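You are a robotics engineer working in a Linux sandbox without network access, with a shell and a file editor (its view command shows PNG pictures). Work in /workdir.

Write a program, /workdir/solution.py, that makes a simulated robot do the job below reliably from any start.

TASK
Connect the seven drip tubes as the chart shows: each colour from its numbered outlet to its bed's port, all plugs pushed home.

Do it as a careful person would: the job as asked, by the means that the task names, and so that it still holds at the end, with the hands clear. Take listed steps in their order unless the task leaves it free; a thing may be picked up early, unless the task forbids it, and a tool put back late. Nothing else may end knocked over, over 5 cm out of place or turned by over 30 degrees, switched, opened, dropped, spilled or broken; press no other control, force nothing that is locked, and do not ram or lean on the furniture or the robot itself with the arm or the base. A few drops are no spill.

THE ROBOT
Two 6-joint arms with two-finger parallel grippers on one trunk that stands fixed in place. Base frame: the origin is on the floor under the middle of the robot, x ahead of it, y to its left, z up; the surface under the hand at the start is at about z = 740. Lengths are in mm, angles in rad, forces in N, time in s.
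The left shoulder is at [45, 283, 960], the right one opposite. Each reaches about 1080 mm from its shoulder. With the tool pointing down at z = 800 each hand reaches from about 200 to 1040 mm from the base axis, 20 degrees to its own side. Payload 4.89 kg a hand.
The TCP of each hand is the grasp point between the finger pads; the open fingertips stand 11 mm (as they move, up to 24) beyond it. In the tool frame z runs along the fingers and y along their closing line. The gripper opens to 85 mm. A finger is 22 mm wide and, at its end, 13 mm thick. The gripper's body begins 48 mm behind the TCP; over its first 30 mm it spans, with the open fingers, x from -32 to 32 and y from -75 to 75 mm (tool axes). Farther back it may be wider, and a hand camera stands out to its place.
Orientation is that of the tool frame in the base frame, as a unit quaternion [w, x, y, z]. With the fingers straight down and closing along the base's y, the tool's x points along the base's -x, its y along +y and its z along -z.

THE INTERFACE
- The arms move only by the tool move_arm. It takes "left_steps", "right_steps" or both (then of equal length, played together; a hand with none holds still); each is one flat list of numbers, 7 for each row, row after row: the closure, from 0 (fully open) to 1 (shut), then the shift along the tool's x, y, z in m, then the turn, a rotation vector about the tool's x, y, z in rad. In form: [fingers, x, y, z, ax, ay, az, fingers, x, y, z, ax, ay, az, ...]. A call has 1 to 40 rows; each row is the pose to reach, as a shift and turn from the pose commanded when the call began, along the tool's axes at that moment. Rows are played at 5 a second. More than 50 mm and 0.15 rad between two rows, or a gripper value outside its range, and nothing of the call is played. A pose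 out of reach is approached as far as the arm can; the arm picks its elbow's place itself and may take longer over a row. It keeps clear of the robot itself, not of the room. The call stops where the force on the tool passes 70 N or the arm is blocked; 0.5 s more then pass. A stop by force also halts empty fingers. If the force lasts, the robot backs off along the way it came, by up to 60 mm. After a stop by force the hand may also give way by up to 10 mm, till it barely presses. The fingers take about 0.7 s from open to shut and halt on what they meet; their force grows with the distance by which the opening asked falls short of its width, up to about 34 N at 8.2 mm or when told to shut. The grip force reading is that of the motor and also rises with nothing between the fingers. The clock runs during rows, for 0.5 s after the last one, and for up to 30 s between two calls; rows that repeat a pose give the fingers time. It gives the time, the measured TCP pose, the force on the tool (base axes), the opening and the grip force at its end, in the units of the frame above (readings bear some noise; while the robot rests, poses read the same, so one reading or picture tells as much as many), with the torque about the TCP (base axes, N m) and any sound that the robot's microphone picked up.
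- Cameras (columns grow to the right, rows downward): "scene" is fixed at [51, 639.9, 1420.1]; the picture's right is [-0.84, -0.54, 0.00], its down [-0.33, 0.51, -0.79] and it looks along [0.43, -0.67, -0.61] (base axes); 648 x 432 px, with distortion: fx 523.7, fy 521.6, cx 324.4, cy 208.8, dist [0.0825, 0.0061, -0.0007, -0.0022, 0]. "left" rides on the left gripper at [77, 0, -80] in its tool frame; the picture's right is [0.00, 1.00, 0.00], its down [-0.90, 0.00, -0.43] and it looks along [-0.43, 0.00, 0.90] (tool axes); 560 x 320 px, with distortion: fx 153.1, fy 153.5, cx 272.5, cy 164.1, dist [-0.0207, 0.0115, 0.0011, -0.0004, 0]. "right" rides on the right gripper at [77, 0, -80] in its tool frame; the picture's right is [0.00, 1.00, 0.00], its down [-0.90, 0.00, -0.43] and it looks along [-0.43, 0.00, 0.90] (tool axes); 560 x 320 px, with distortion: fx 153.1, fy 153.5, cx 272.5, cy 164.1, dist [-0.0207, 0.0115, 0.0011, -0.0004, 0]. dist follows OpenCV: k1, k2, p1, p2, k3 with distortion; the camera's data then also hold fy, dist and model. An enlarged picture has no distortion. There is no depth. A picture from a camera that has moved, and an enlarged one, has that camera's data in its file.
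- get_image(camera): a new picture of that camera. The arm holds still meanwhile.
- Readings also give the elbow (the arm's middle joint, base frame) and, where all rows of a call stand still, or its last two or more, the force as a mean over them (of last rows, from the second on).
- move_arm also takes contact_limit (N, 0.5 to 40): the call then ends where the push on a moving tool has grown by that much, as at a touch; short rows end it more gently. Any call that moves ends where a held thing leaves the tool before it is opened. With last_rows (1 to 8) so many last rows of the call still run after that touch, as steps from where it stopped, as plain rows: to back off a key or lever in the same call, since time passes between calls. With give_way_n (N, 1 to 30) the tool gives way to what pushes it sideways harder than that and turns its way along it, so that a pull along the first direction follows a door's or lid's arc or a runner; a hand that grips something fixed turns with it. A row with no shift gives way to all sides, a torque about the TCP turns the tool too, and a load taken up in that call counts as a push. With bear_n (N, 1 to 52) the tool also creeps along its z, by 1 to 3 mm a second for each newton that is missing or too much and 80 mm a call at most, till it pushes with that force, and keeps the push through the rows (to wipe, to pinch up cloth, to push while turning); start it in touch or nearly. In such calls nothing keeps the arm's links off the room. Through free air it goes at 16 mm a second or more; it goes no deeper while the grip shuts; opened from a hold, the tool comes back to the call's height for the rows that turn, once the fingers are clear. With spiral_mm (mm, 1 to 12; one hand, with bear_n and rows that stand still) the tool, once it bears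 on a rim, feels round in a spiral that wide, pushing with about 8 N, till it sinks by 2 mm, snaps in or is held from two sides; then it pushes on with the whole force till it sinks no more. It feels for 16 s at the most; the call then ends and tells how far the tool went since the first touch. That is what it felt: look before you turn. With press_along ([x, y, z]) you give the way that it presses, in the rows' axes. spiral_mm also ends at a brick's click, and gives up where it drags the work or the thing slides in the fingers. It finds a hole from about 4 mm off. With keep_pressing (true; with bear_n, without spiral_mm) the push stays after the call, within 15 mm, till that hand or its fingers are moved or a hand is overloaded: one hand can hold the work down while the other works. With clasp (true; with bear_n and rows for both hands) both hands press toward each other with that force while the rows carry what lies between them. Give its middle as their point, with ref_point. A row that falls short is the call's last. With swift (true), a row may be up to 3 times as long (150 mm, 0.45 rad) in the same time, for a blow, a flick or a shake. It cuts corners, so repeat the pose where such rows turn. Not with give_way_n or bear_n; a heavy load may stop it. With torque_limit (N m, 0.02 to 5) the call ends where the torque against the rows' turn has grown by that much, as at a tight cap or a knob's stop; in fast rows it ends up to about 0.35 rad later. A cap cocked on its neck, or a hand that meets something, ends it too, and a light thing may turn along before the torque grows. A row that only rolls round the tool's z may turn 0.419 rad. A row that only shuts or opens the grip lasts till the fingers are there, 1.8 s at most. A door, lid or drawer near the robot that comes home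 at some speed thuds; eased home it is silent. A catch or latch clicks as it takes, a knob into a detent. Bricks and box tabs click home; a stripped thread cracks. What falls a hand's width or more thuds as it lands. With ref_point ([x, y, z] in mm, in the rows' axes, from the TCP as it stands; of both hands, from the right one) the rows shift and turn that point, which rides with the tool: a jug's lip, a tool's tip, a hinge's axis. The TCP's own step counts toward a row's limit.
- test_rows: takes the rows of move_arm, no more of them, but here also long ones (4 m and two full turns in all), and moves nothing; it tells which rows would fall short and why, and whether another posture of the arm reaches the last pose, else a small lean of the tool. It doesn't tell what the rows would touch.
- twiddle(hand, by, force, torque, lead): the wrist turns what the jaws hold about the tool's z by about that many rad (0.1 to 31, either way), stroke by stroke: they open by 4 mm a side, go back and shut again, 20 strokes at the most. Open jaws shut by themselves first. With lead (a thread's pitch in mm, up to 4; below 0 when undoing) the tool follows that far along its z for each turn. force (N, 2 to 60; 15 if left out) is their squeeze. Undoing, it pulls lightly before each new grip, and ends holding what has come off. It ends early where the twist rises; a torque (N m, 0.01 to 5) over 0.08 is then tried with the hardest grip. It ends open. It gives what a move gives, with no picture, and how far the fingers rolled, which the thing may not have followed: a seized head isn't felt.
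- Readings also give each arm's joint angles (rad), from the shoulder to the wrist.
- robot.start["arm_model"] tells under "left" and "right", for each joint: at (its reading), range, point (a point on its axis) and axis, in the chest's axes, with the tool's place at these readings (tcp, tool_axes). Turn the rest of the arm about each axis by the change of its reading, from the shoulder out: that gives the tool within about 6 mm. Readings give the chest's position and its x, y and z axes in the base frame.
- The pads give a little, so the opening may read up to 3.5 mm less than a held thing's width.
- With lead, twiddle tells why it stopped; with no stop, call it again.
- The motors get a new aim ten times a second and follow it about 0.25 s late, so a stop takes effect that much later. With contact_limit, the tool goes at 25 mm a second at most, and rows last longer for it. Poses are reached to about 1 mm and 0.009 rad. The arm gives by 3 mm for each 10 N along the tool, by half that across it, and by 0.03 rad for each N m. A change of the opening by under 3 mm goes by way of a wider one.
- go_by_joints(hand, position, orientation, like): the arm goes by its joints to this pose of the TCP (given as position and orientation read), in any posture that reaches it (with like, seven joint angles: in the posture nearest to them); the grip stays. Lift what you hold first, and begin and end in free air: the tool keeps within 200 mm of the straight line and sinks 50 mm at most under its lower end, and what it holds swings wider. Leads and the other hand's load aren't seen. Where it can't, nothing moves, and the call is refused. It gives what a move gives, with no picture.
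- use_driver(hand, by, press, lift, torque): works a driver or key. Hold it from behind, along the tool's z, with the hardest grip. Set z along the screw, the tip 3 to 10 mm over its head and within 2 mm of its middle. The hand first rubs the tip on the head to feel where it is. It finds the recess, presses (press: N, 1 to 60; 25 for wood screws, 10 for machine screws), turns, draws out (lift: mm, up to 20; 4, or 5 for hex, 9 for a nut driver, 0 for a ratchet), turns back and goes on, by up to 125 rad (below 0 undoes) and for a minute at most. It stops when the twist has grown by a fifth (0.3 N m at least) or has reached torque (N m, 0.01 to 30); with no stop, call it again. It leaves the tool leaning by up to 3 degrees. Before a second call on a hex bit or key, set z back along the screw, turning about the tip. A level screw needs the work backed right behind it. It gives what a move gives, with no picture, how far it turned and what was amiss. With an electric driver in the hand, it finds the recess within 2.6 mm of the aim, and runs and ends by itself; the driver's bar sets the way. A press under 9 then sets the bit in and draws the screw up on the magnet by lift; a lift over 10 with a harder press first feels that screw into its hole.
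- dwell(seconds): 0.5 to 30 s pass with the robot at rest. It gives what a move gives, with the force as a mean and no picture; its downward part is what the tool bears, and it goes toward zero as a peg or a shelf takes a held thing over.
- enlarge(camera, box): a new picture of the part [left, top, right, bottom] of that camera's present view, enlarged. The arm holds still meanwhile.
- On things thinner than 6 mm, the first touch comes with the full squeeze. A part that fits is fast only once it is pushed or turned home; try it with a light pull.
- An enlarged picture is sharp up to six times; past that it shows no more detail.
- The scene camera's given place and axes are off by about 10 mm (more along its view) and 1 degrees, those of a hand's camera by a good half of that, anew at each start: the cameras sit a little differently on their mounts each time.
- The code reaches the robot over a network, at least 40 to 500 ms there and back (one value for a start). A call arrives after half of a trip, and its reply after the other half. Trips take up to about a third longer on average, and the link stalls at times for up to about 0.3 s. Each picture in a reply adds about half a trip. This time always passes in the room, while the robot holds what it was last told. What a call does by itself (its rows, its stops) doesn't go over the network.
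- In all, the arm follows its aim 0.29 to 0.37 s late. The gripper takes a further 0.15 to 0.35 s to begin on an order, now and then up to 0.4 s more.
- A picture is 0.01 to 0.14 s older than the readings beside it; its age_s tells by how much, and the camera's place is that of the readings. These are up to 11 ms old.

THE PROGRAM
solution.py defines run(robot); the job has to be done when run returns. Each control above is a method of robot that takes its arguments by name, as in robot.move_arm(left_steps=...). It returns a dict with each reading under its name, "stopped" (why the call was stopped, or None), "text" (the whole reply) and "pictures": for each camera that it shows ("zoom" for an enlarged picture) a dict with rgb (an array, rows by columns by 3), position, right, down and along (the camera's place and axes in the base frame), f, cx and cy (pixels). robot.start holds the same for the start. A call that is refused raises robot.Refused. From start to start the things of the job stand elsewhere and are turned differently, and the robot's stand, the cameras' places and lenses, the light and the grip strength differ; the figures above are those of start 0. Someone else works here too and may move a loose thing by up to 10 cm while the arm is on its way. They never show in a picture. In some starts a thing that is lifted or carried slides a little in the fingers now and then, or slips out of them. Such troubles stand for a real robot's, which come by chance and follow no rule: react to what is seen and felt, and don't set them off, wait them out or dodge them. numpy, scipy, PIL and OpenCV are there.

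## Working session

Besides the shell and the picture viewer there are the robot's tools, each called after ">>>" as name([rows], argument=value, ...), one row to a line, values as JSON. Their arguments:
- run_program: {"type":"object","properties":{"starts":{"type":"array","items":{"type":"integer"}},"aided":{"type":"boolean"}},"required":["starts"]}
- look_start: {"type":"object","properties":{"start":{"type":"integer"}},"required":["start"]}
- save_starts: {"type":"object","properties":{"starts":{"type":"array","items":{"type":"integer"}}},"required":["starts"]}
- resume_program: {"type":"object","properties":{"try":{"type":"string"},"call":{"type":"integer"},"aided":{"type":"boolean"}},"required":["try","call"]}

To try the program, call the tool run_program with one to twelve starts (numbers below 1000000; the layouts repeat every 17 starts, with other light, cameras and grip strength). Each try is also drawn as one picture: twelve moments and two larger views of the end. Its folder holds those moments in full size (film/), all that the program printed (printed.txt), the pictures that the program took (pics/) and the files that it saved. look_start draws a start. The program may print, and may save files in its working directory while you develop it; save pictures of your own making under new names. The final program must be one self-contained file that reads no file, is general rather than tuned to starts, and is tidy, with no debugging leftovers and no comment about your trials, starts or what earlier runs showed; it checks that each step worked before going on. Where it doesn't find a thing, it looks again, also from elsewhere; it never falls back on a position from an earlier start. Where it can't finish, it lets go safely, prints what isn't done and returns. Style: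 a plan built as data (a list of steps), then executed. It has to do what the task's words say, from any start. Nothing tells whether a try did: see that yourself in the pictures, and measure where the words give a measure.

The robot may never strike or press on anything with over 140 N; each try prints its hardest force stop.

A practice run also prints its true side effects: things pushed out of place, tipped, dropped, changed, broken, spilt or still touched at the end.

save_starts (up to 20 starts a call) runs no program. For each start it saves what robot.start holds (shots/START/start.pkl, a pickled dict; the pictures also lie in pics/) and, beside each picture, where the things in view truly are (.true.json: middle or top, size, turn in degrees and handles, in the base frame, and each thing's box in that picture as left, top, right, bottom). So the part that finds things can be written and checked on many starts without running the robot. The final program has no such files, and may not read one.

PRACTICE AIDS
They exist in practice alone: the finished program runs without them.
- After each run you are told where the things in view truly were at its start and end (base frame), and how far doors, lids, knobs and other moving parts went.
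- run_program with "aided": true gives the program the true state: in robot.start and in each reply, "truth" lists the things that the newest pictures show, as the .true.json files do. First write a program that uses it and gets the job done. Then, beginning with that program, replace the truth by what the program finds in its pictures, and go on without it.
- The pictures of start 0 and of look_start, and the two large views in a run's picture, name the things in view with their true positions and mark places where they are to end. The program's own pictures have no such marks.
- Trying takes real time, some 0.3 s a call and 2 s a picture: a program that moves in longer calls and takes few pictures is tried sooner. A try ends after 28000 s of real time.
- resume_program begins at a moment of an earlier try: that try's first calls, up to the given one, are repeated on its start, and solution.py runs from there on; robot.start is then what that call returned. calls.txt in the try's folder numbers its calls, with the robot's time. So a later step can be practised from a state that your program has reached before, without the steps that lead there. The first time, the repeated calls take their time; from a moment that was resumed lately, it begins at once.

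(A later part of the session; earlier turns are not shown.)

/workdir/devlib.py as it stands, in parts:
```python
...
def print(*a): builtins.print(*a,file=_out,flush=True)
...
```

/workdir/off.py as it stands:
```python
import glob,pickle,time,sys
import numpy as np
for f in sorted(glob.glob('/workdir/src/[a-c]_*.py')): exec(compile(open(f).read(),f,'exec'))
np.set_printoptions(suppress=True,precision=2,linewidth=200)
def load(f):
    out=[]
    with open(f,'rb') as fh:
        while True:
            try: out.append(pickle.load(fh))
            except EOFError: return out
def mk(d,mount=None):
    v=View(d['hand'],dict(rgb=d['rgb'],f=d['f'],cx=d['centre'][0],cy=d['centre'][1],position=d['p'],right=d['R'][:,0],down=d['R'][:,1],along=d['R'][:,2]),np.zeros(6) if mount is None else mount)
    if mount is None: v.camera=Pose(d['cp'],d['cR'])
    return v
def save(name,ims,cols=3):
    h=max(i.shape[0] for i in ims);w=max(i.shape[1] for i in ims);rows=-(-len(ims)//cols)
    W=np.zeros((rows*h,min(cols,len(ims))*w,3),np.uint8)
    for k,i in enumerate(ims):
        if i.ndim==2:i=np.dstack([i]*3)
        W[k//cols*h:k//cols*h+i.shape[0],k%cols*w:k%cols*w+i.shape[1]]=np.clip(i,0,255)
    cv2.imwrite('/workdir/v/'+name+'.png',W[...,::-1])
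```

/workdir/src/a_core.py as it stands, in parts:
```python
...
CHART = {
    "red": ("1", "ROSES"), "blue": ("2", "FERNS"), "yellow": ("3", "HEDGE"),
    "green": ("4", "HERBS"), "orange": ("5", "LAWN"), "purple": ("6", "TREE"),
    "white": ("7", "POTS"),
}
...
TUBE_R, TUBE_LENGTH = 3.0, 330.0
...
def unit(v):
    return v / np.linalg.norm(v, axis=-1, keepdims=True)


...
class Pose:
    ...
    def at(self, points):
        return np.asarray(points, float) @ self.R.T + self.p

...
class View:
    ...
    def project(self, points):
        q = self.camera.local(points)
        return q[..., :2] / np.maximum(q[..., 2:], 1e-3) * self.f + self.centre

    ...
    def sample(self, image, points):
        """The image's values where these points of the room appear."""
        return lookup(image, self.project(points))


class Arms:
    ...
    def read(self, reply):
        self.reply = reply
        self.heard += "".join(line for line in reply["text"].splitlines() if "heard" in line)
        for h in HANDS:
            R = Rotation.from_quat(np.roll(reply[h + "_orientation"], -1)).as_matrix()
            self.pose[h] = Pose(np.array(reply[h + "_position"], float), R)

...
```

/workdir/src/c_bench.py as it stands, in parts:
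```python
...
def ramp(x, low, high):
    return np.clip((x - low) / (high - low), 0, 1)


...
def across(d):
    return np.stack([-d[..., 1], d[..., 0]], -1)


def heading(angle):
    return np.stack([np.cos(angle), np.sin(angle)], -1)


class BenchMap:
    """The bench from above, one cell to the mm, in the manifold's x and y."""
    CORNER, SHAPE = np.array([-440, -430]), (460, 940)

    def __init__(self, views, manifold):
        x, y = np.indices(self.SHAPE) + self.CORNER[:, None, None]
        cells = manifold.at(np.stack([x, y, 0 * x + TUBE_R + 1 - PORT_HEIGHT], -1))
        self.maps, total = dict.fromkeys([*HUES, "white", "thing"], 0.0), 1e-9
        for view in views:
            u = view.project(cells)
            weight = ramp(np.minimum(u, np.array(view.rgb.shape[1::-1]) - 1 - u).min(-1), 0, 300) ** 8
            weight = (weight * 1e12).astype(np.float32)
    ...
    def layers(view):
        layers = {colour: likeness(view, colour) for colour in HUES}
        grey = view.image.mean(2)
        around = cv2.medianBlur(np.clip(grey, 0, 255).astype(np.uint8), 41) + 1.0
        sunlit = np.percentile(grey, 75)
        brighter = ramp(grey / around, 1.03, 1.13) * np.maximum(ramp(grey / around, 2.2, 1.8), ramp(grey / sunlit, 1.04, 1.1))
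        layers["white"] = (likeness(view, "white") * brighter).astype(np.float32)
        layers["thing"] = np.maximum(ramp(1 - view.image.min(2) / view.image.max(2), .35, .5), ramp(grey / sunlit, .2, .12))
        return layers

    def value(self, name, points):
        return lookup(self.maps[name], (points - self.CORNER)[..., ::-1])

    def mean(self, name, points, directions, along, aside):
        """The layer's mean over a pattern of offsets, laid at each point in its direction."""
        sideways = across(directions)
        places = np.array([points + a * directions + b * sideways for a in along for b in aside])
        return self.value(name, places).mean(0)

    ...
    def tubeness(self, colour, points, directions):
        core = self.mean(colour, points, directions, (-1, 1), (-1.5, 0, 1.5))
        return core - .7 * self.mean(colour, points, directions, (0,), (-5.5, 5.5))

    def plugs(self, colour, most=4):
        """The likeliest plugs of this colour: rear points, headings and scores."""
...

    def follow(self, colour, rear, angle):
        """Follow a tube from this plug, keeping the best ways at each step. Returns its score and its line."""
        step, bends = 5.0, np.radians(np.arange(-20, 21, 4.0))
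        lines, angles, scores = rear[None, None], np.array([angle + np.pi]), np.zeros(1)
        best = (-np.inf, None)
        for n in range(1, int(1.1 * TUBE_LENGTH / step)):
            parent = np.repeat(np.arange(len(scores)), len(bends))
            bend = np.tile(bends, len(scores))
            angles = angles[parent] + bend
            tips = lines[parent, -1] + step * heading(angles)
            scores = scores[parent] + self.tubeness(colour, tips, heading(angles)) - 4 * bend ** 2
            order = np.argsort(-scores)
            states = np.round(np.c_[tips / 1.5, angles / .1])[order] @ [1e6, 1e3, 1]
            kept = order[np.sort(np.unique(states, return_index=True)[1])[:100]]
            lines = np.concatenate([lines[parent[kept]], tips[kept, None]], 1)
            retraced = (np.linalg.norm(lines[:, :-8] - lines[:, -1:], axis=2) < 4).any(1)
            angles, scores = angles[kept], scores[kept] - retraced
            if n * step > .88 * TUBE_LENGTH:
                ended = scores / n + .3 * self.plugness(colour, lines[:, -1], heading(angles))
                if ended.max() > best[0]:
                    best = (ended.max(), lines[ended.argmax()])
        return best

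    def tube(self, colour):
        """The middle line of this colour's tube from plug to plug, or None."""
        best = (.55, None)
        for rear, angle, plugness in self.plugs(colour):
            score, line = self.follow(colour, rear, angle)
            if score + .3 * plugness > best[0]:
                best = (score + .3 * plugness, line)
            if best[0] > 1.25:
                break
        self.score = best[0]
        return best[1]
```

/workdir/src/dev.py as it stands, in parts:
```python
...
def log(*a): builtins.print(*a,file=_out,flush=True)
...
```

```bash
cd /workdir && cat t5.py && cat t3.py && cat kin.py && cat mont.py && cat t8.py
```

```text
from off import *
COL=dict(red=(255,0,0),blue=(0,0,255),yellow=(255,255,0),green=(0,255,0),orange=(255,128,0),purple=(200,0,255),white=(0,255,255))
def ortho(V,m):
    x,y=np.indices(BenchMap.SHAPE)+BenchMap.CORNER[:,None,None];G=m.at(np.stack([x,y,0*x-46],-1));acc=0;W=0
    for v in V:
        u=v.project(G);w=np.clip(np.minimum(u,[559,317]-u).min(-1),0,None)**4
        acc=acc+v.sample(v.image,G)*w[...,None];W=W+w
    return np.ascontiguousarray(np.clip(acc/(W[...,None]+1e-9),0,255).astype(np.uint8))
def px(P): return np.int32((P-BenchMap.CORNER)[...,::-1]*16)
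if __name__=='__main__':
  ims=[];wh=[]
  for d in sys.argv[1:]:
    L=load(f'runs/{d}/log.pkl');m=[Pose(e['p'],e['R']) for e in L if e['tag']=='manifold'][0]
    V=[mk(e['v']) for e in L if e['tag']=='survey'];t=time.time();B=BenchMap(V,m);t1=time.time()-t;im=ortho(V,m)//2+60;o=[]
    for c in CHART:
        l=B.tube(c);o.append(f'{c[0]} {B.score:.2f} {0 if l is None else 5*len(l)-5}')
        if l is not None: cv2.polylines(im,[px(l)],False,COL[c],1,cv2.LINE_AA,4)
    print(d,o,round(t1,1),round(time.time()-t,1));ims.append(im[::-1,::-1]);wh.append(B.maps['white'][::-1,::-1]*255)
  save('a',ims,2);save('b',wh,2)
from off import *
ims=[]
for d in sys.argv[1:]:
    L=load(f'runs/{d}/log.pkl');m=[Pose(e['p'],e['R']) for e in L if e['tag']=='manifold'][0]
    V=[mk(e['v']) for e in L if e['tag']=='survey']
    x,y=np.meshgrid(np.arange(20,-420,-1.),np.arange(500,-420,-1.),indexing='ij');G=m.at(np.stack([x,y,0*x-46],-1))
    acc=0;W=0
    for v in V:
        u=v.project(G);w=np.clip(np.minimum(u,[559,317]-u).min(-1),0,None)**4
        acc=acc+v.sample(v.image,G)*w[...,None];W=W+w
    ims.append(acc/(W[...,None]+1e-9))
save('a',ims,2)
import pickle,numpy as np
from scipy.spatial.transform import Rotation as Rot
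S=pickle.load(open('/workdir/shots/0/start.pkl','rb'));M=S['arm_model'];C=np.array(S['chest position'])
def fk(h,q):
    m=M[h];R=np.eye(3);t=np.zeros(3);P=[];A=[]
    for a,p,q0,qi in zip(m['axis'],m['point'],m['at'],q):
        a=np.array(a);p=np.array(p);P.append(R@p+t+C);A.append(R@a)
        Ri=Rot.from_rotvec(a*(qi-q0)).as_matrix();t=t+R@(p-Ri@p);R=R@Ri
    return R@np.array(m['tcp'])+t+C,R@np.array(m['tool_axes']).T,np.array(P),np.array(A)
def ik(h,p,R,q=None):
    q=np.array(M[h]['at'] if q is None else q,float);rg=np.array(M[h]['range'])
    for i in range(100):
        p0,R0,P,A=fk(h,q);e=np.r_[(p-p0)/300,Rot.from_matrix(R@R0.T).as_rotvec()]
        J=np.r_[np.cross(A,p0-P).T/300,A.T]
        if np.linalg.norm(e)<1e-4:break
        d=J.T@np.linalg.solve(J@J.T+1e-3*np.eye(6),e);q=np.clip(q+d*min(1,.3/np.abs(d).max()),rg[:,0],rg[:,1])
    return q,np.linalg.norm(e)*300,np.linalg.svd(J)[1][-1],P
import sys
from PIL import Image, ImageDraw
def mont(out,files,cols=3,rot=True,scale=1):
    ims=[Image.open(f).convert('RGB') for f in files]
    w=max(i.width for i in ims);h=max(i.height for i in ims)
    rows=(len(ims)+cols-1)//cols
    W=Image.new('RGB',(w*min(cols,len(ims)),h*rows))
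    for k,i in enumerate(ims):
        if rot and i.width<600: i=i.rotate(180)
        ImageDraw.Draw(i).text((3,3),files[k].split('/')[-1],fill=(255,0,255))
        W.paste(i,((k%cols)*w,(k//cols)*h))
    if scale!=1: W=W.resize((int(W.width*scale),int(W.height*scale)),Image.BICUBIC)
    W.save(out)
if __name__=='__main__':
    mont(sys.argv[1],sys.argv[3:],int(sys.argv[2]))
from off import *
import kin
def hold(pitch): R=tool(0,pitch);return Pose(np.array([-17,0,0.])-15*R[:,2],R)
for x,yc in((890,-30),(690,70),(690,-80)):
  for h,y in(('left',-120),('left',-40),('right',120),('right',40)):
    o=[]
    for pitch,roll in((15,0),(22,0),(30,0),(22,12),(22,22),(30,15)):
        T=Pose(np.array([x+6,yc+y,790.]),turn(X,-SIDE[h]*roll))@hold(pitch)
        q,e,sv,_=kin.ik(h,T.p,T.R);o.append(f'{e:.0f}/{sv:.2f}/{q[3]:.2f}')
    print(x,yc,h,y,o)
print('slerp')
for x in (340,440,690):
  for h in HANDS:
    s=SIDE[h]
    for az,pit in((0,-68),(-25,-68),(25,-68),(0,-55),(0,-80)):
        a=Pose(np.array([x,s*330,1090.]),tool());b=Pose(np.array([x,s*190,990.]),tool(s*(90+az),pit));c=Pose(np.array([x,0,990.]),b.R)
        q=None;sv=[];dq=0;E=0
        for P in [a.toward(b,t) for t in np.linspace(0,1,15)]+[b.toward(c,t) for t in np.linspace(0,1,5)]:
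            q2,e,v,J=kin.ik(h,P.p,P.R,q);sv.append(v);E=max(E,e)
            if q is not None:dq=max(dq,np.abs(q2-q).max())
            q=q2
        if h=='right':print(x,h,az,pit,round(E),round(min(sv),2),round(dq,2),q,J[4:,].round())
```

View /workdir/start0/pics/000_scene.png

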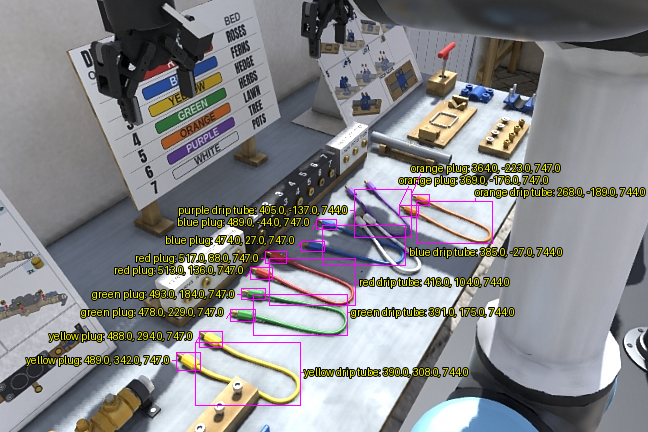

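```bash
cd /workdir && python t3.py 015_start0 015_start3 015_start5 016_start1 016_start2 016_start4 016_start8 016_start12
```

```text
(no output)
```

View /workdir/v/a.png

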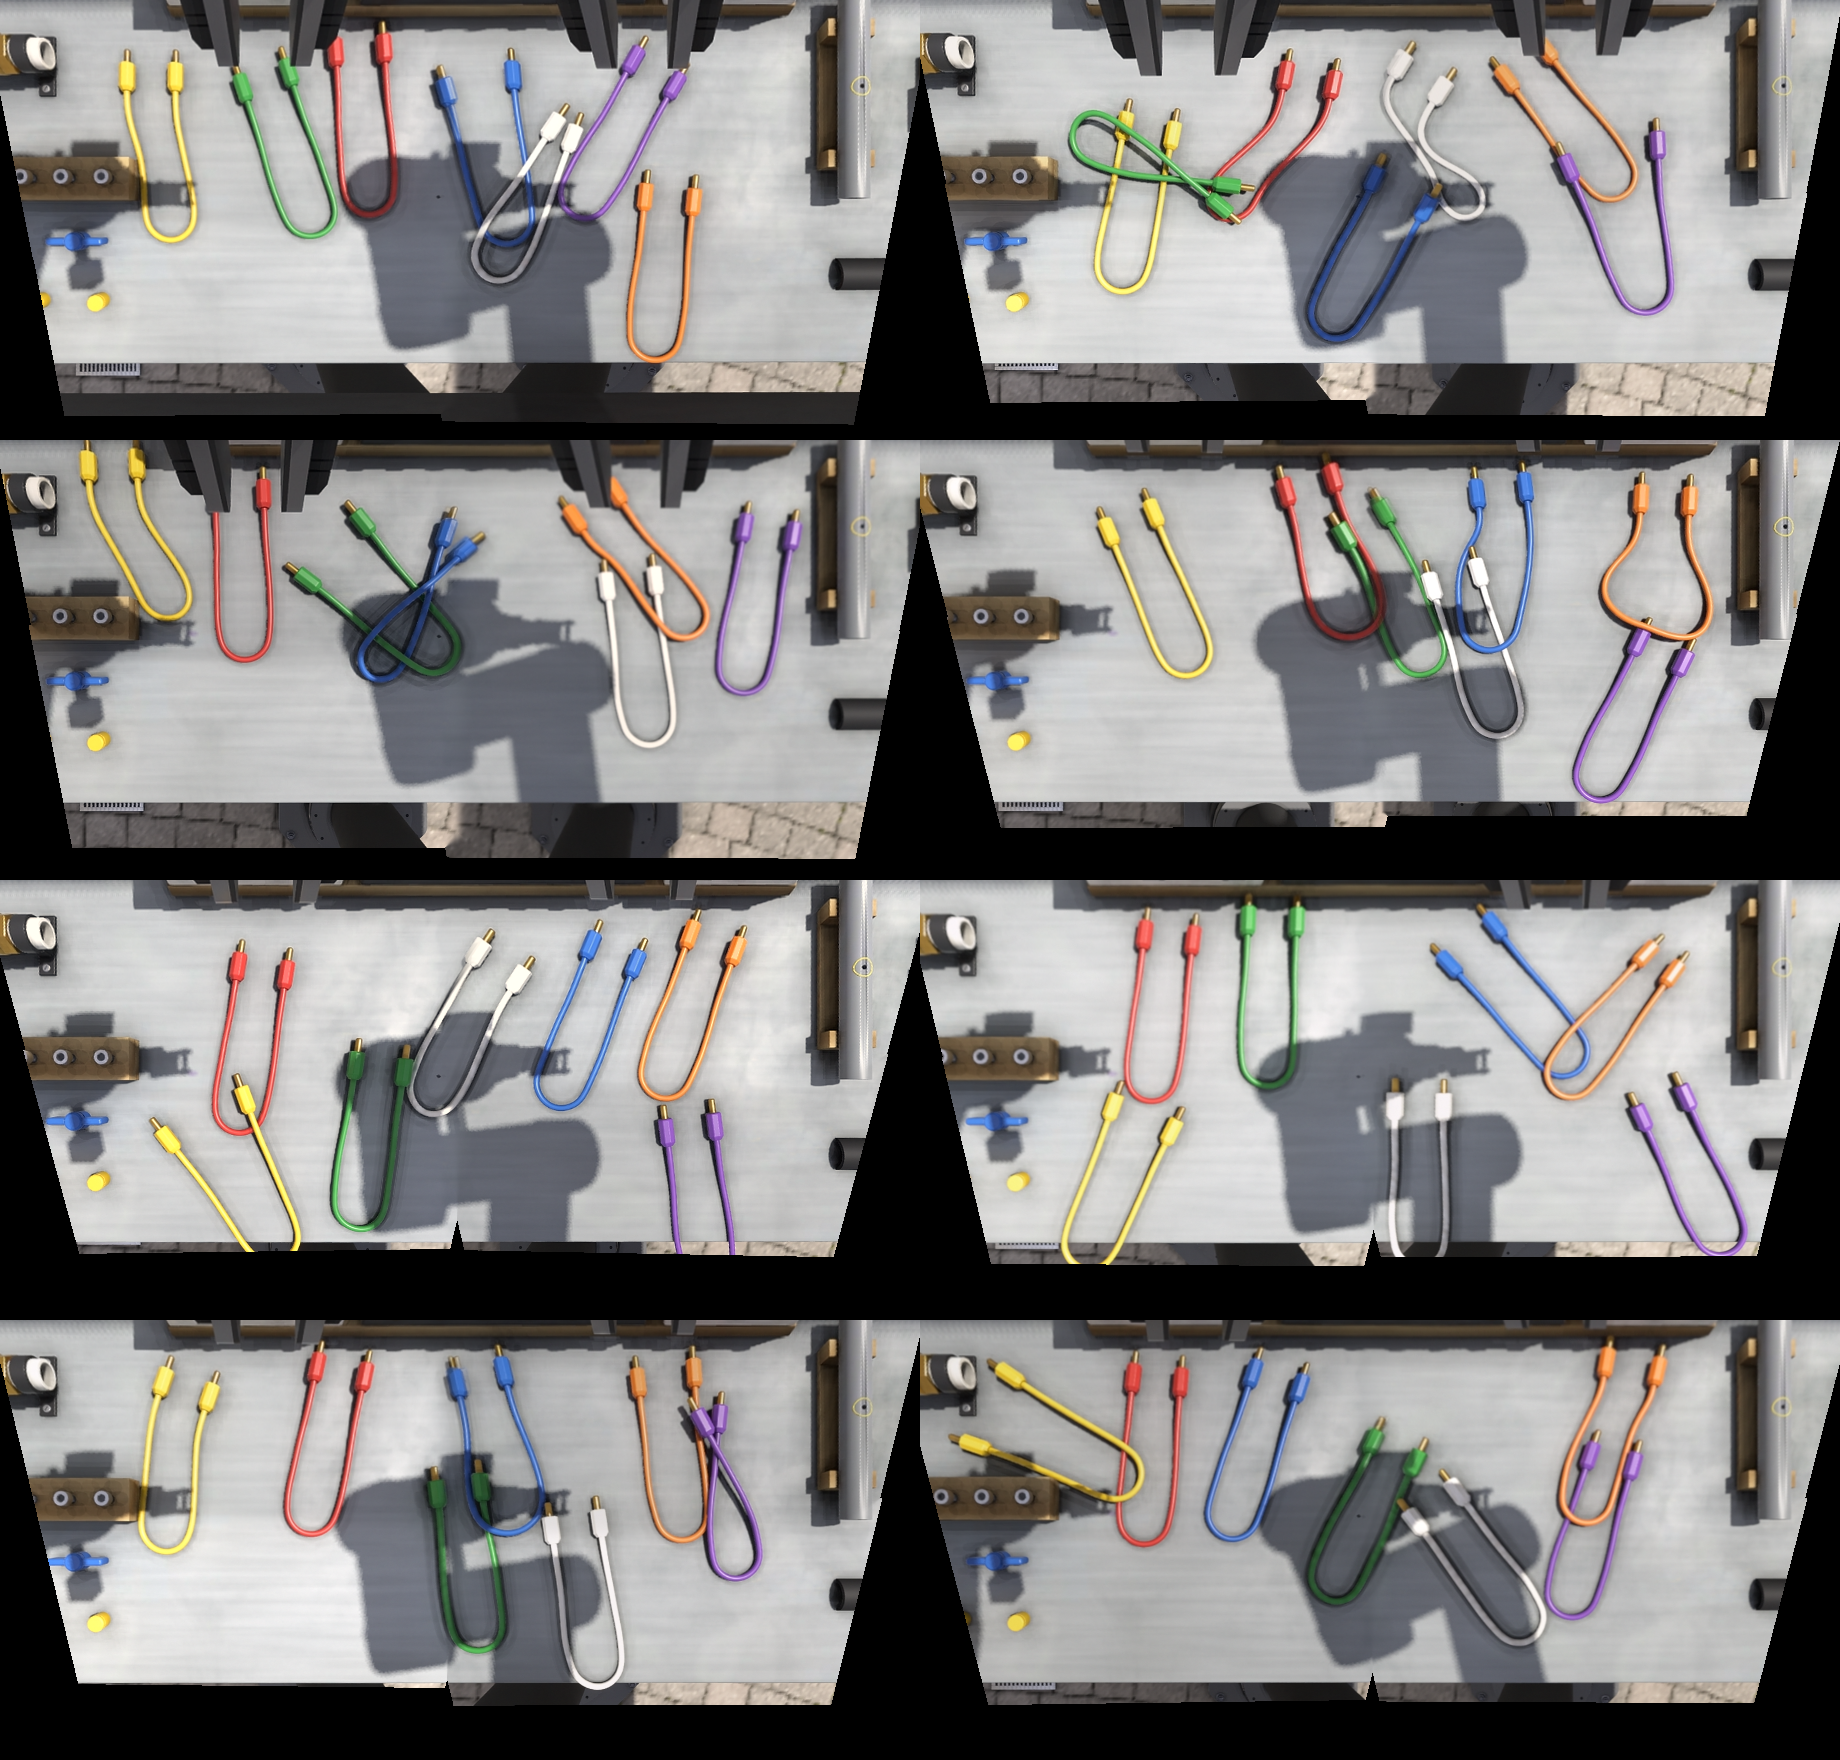

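```bash
cd /workdir && python - <<'E'
import re
s=open('src/c_bench.py').read()
i=s.index('    def follow(self')
s=s[:i]+'''    def follow(self, colour, rear, angle):
        """Follow a tube from this plug to its middle, keeping the best ways at each step: score and line."""
        bends = np.radians(np.arange(-20, 21, 4.0))
        lines, angles, scores = rear[None, None], np.array([angle + np.pi]), np.zeros(1)
        for _ in range(int(TUBE_LENGTH / 2 / self.STEP)):
            parent = np.repeat(np.arange(len(scores)), len(bends))
            bend = np.tile(bends, len(scores))
            angles = angles[parent] + bend
            tips = lines[parent, -1] + self.STEP * heading(angles)
            scores = scores[parent] + self.tubeness(colour, tips, heading(angles)) - 4 * bend ** 2
            order = np.argsort(-scores)
            states = np.round(np.c_[tips / 1.5, angles / .1])[order] @ [1e6, 1e3, 1]
            kept = order[np.sort(np.unique(states, return_index=True)[1])[:100]]
            lines = np.concatenate([lines[parent[kept]], tips[kept, None]], 1)
            retraced = (np.linalg.norm(lines[:, :-8] - lines[:, -1:], axis=2) < 4).any(1)
            angles, scores = angles[kept], scores[kept] - retraced
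        return scores.max() / lines.shape[1], lines[scores.argmax()]

    def legs(self, colour):
        """The middle lines of this colour's two half tubes, each from its plug on; fewer where hidden."""
        traced = [(self.follow(colour, rear, angle), plugness) for rear, angle, plugness in self.plugs(colour)]
        traced = sorted(((score + plugness, line) for (score, line), plugness in traced if score > .35),
                        key=lambda leg: -leg[0])
        return [line for score, line in traced[:2] if score > .85]

    def covered(self, colour, legs):
        """About how many mm of this tube and its plugs lie under other tubes."""
        lines = [np.vstack([line[0] + 25 * unit(line[0] - line[1]), line]) for line in legs]
        points = np.vstack([np.linspace(a, b, int(np.linalg.norm(b - a) + .5), endpoint=False)
                            for line in lines for a, b in zip(line, line[1:])])
        others = np.max([self.value(other, points) for other in CHART if other != colour], axis=0)
        return np.sum(others - self.value(colour, points) > .6) + 20 * (2 - len(legs))

    def crowding(self, points, directions):
        """From 0 to 1: how much lies where fingers astride these points would come down."""
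        return np.max([self.mean("thing", points, directions, (a - 2, a, a + 2), (side * (b - 1), side * (b + 1)))
                       for a in range(-11, 12, 4) for b in range(8, 24, 3) for side in (-1, 1)], axis=0)

    def pinch(self, colour, legs):
        """The best place to pinch this tube: its cost, its point and the direction to the nearer plug."""
        points = np.vstack([line[4:-2] for line in legs])
        directions = unit(np.vstack([line[2:-4] - line[6:] for line in legs]))
        reach = np.concatenate([np.arange(4, len(line) - 2) * self.STEP for line in legs])
        seen = self.mean(colour, points, directions, range(-12, 13, 3), (0,))
        cost = (np.abs(reach - 100) / 60 + 4 * self.crowding(points, directions) + 6 * (1 - seen)
                + 9 * ramp(points[:, 0], -90, -50) + 9 * ramp(-points[:, 0], 320, 345)
                + 9 * ramp(points[:, 1], 325, 375) + 9 * ramp(-points[:, 1], 265, 315)
                + 9 * ramp(-directions[:, 0], .7, .9))
        k = cost.argmin()
        return cost[k], points[k], directions[k]
'''
s=s.replace('''    CORNER, SHAPE = np.array([-440, -430]), (460, 940)
''','''    CORNER, SHAPE, STEP = np.array([-440, -430]), (460, 940), 5.0
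''')
s=s.replace('''        layers["thing"] = np.maximum(ramp(1 - view.image.min(2) / view.image.max(2), .35, .5), ramp(grey / sunlit, .2, .12))
''','''        vivid = ramp(1 - view.image.min(2) / view.image.max(2), .35, .5)
        white = layers["white"] * ramp(grey / around, 1.08, 1.18)
        layers["thing"] = np.max([vivid, white, ramp(grey / sunlit, .2, .12)], axis=0).astype(np.float32)
''')
open('src/c_bench.py','w').write(s)
E
cat > t5.py <<'E'
from off import *
COL=dict(red=(255,0,0),blue=(0,0,255),yellow=(255,255,0),green=(0,255,0),orange=(255,128,0),purple=(200,0,255),white=(0,255,255))
def ortho(V,m):
    x,y=np.indices(BenchMap.SHAPE)+BenchMap.CORNER[:,None,None];G=m.at(np.stack([x,y,0*x-46],-1));acc=0;W=0
    for v in V:
        u=v.project(G);w=np.clip(np.minimum(u,[559,317]-u).min(-1),0,None)**4
        acc=acc+v.sample(v.image,G)*w[...,None];W=W+w
    return np.ascontiguousarray(np.clip(acc/(W[...,None]+1e-9),0,255).astype(np.uint8))
def px(P): return np.int32((P-BenchMap.CORNER)[...,::-1]*16)
def draw(V,m,cols=CHART):
    B=BenchMap(V,m);im=ortho(V,m)//2+60;o=[]
    for c in cols:
        l=B.legs(c)
        if not l: o.append(c[0]+' none');continue
        for x in l: cv2.polylines(im,[px(x)],False,COL[c],1,cv2.LINE_AA,4)
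        k,p,d=B.pinch(c,l);o.append(f'{c[0]}{len(l)} {B.covered(c,l)} {k:.1f}')
        for s in(-1,1):cv2.polylines(im,[px(np.array([p+a*d+s*b*across(d) for a,b in((-11,8),(11,8),(11,21),(-11,21))]))],True,COL[c],1,cv2.LINE_AA,4)
    return im[::-1,::-1],o,B
if __name__=='__main__':
  ims=[];wh=[]
  for d in sys.argv[1:]:
    L=load(f'runs/{d}/log.pkl');m=[Pose(e['p'],e['R']) for e in L if e['tag']=='manifold'][0]
    V=[mk(e['v']) for e in L if e['tag']=='survey'][:4];t=time.time();im,o,B=draw(V,m)
    print(d,o,round(time.time()-t,1));ims.append(im);wh.append(B.maps['thing'][::-1,::-1]*255)
  save('a',ims,2);save('b',wh,2)
E
python t5.py 015_start0 015_start3 015_start5 016_start1 016_start2 016_start8 016_start12 016_start13
python - <<'E'
import pickle
L=pickle.load(open('/workdir/runs/010_start0/log.pkl','rb'))
for e in L: print(e.get('tag'),list(e.keys()))
E
```

```text
015_start0 ['r2 0 0.3', 'b2 15 0.4', 'y2 0 0.6', 'g2 0 0.1', 'o2 0 0.0', 'p2 0 0.6', 'w2 0 4.0'] 6.6
015_start3 ['r2 24 0.3', 'b2 0 0.0', 'y2 19 0.0', 'g2 0 2.9', 'o2 27 0.1', 'p2 0 0.0', 'w2 0 1.1'] 6.9
015_start5 ['r2 0 0.0', 'b2 0 2.6', 'y2 0 0.0', 'g2 21 1.2', 'o2 0 0.0', 'p2 0 0.2', 'w2 9 0.0'] 6.7
016_start1 ['r2 0 0.5', 'b2 0 2.1', 'y2 0 0.0', 'g2 4 2.4', 'o2 0 0.0', 'p2 0 0.0', 'w2 5 0.0'] 6.7
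016_start2 ['r2 4 0.6', 'b2 0 0.2', 'y2 0 0.0', 'g2 0 0.1', 'o2 0 0.2', 'p2 0 0.4', 'w2 0 0.4'] 6.5
016_start8 ['r2 0 0.1', 'b2 0 0.4', 'y2 0 0.8', 'g2 8 0.0', 'o2 19 0.0', 'p2 0 0.2', 'w2 0 0.0'] 6.8
016_start12 ['r2 10 0.0', 'b2 0 0.1', 'y2 0 0.2', 'g2 0 0.0', 'o2 0 2.7', 'p2 6 0.0', 'w2 0 0.0'] 6.5
016_start13 ['r2 0 0.4', 'b2 0 1.3', 'y2 0 0.2', 'g2 0 0.1', 'o2 0 0.7', 'p2 9 0.0', 'w2 0 0.1'] 6.5
None ['position', 'right', 'down', 'along', 'f', 'cx', 'cy', 'age_s', 'rgb', 'tcp', 'q', 'hand', 'truth', 'opening']
None ['position', 'right', 'down', 'along', 'f', 'cx', 'cy', 'age_s', 'rgb', 'tcp', 'q', 'hand', 'truth', 'opening']
None ['position', 'right', 'down', 'along', 'f', 'cx', 'cy', 'age_s', 'rgb', 'tcp', 'q', 'hand', 'truth', 'opening']
None ['position', 'right', 'down', 'along', 'f', 'cx', 'cy', 'age_s', 'rgb', 'tcp', 'q', 'hand', 'truth', 'opening']
None ['position', 'right', 'down', 'along', 'f', 'cx', 'cy', 'age_s', 'rgb', 'tcp', 'q', 'hand', 'truth', 'opening']
None ['position', 'right', 'down', 'along', 'f', 'cx', 'cy', 'age_s', 'rgb', 'tcp', 'q', 'hand', 'truth', 'opening']
None ['position', 'right', 'down', 'along', 'f', 'cx', 'cy', 'age_s', 'rgb', 'tcp', 'q', 'hand', 'truth', 'opening']
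None ['position', 'right', 'down', 'along', 'f', 'cx', 'cy', 'age_s', 'rgb', 'tcp', 'q', 'hand', 'truth', 'opening']
None ['position', 'right', 'down', 'along', 'f', 'cx', 'cy', 'age_s', 'rgb', 'tcp', 'q', 'hand', 'truth', 'opening']
None ['position', 'right', 'down', 'along', 'f', 'cx', 'cy', 'age_s', 'rgb', 'tcp', 'q', 'hand', 'truth', 'opening']
None ['position', 'right', 'down', 'along', 'f', 'cx', 'cy', 'age_s', 'rgb', 'tcp', 'q', 'hand', 'truth', 'opening']
```

View /workdir/v/a.png

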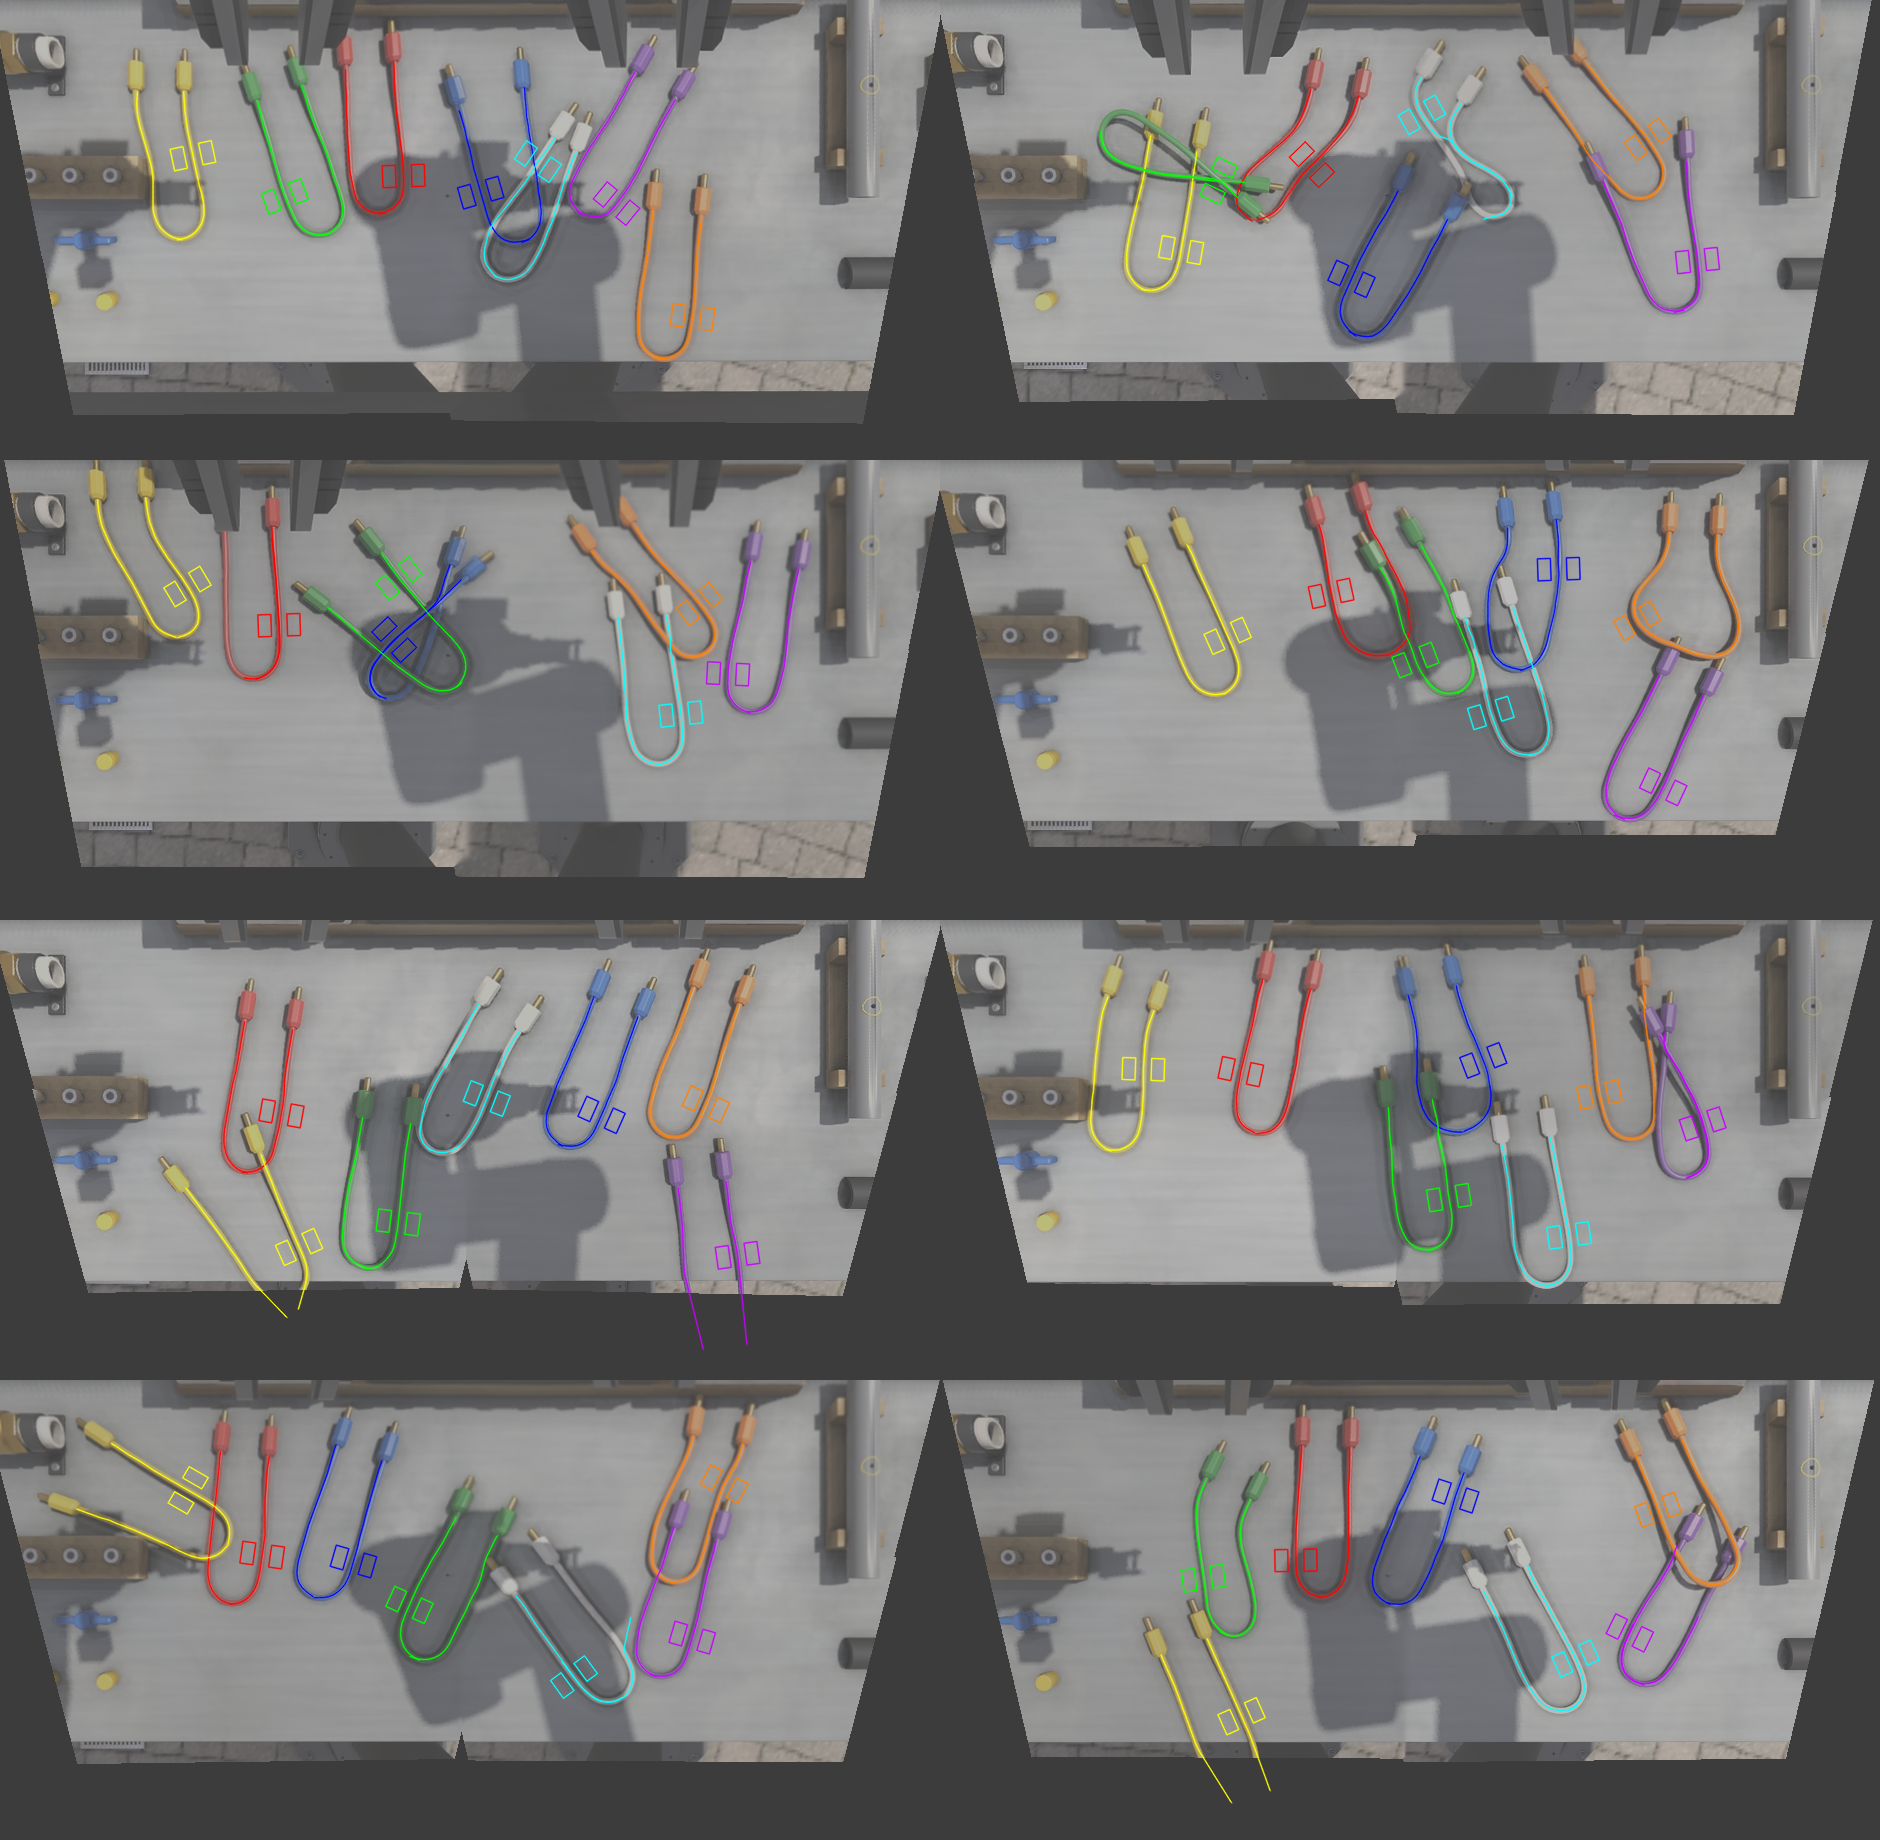

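```bash
cd /workdir && python - <<'E'
from off import *
L=pickle.load(open('/workdir/runs/010_start0/log.pkl','rb'))
for e in L: print(e['hand'],e['rgb'].shape,round(e['f']),e['position'],e['tcp'],e['opening'])
print(L[2]['truth'][:3])
save('a',[e['rgb'] for e in L],3)
E
```

```text
right (318, 560, 3) 454 [ 274.  -126.3 1042.1] [ 318.3 -129.6  941.7] 42.3
right (318, 560, 3) 454 [ 449.4  -49.1 1044.1] [425.5 -51.3 936.8] 42.3
right (318, 560, 3) 607 [ 364.4  -40.9 1008.1] [361.6 -33.1 898.3] 42.3
left (318, 560, 3) 903 [ 320.5   59.9 1137.2] [ 414.9   59.8 1079.8] 14.5
right (318, 560, 3) 609 [356.8 -12.9 979.1] [354.7  -3.7 869.5] 42.3
right (318, 560, 3) 609 [356.8 -12.9 979.1] [354.7  -3.8 869.4] 14.9
left (318, 560, 3) 758 [399.  235.8 866.3] [493.7 235.1 808.7] 14.5
right (318, 560, 3) 910 [370.   29.2 905.2] [464.7  30.3 848.9] 14.1
right (318, 560, 3) 759 [370.   29.2 905.2] [464.7  30.3 848.9] 14.1
left (318, 560, 3) 889 [399.  235.8 866.3] [493.7 235.1 808.7] 14.5
left (318, 560, 3) 151 [399.  235.8 866.3] [493.7 235.1 808.7] 14.5
[{'name': 'red drip tube', 'centre': [317.0, 51.0, 983.0], 'corners': [[266.0, 52.0, 974.0], [342.0, 13.0, 868.0], [405.0, 60.0, 1061.0], [269.0, 73.0, 1002.0]], 'top_z': 1061.0}, {'name': 'red plug', 'centre': [351.0, 9.0, 850.0], 'size': [14.0, 14.0, 41.0], 'yaw': -165.0, 'tilt': 27, 'foot_top_z': [827.0, 873.0]}, {'name': 'red plug', 'centre': [426.0, 60.0, 1061.0], 'size': [14.0, 14.0, 41.0], 'yaw': -90.0, 'tilt': 90, 'foot_top_z': [1053.0, 1068.0]}]
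```

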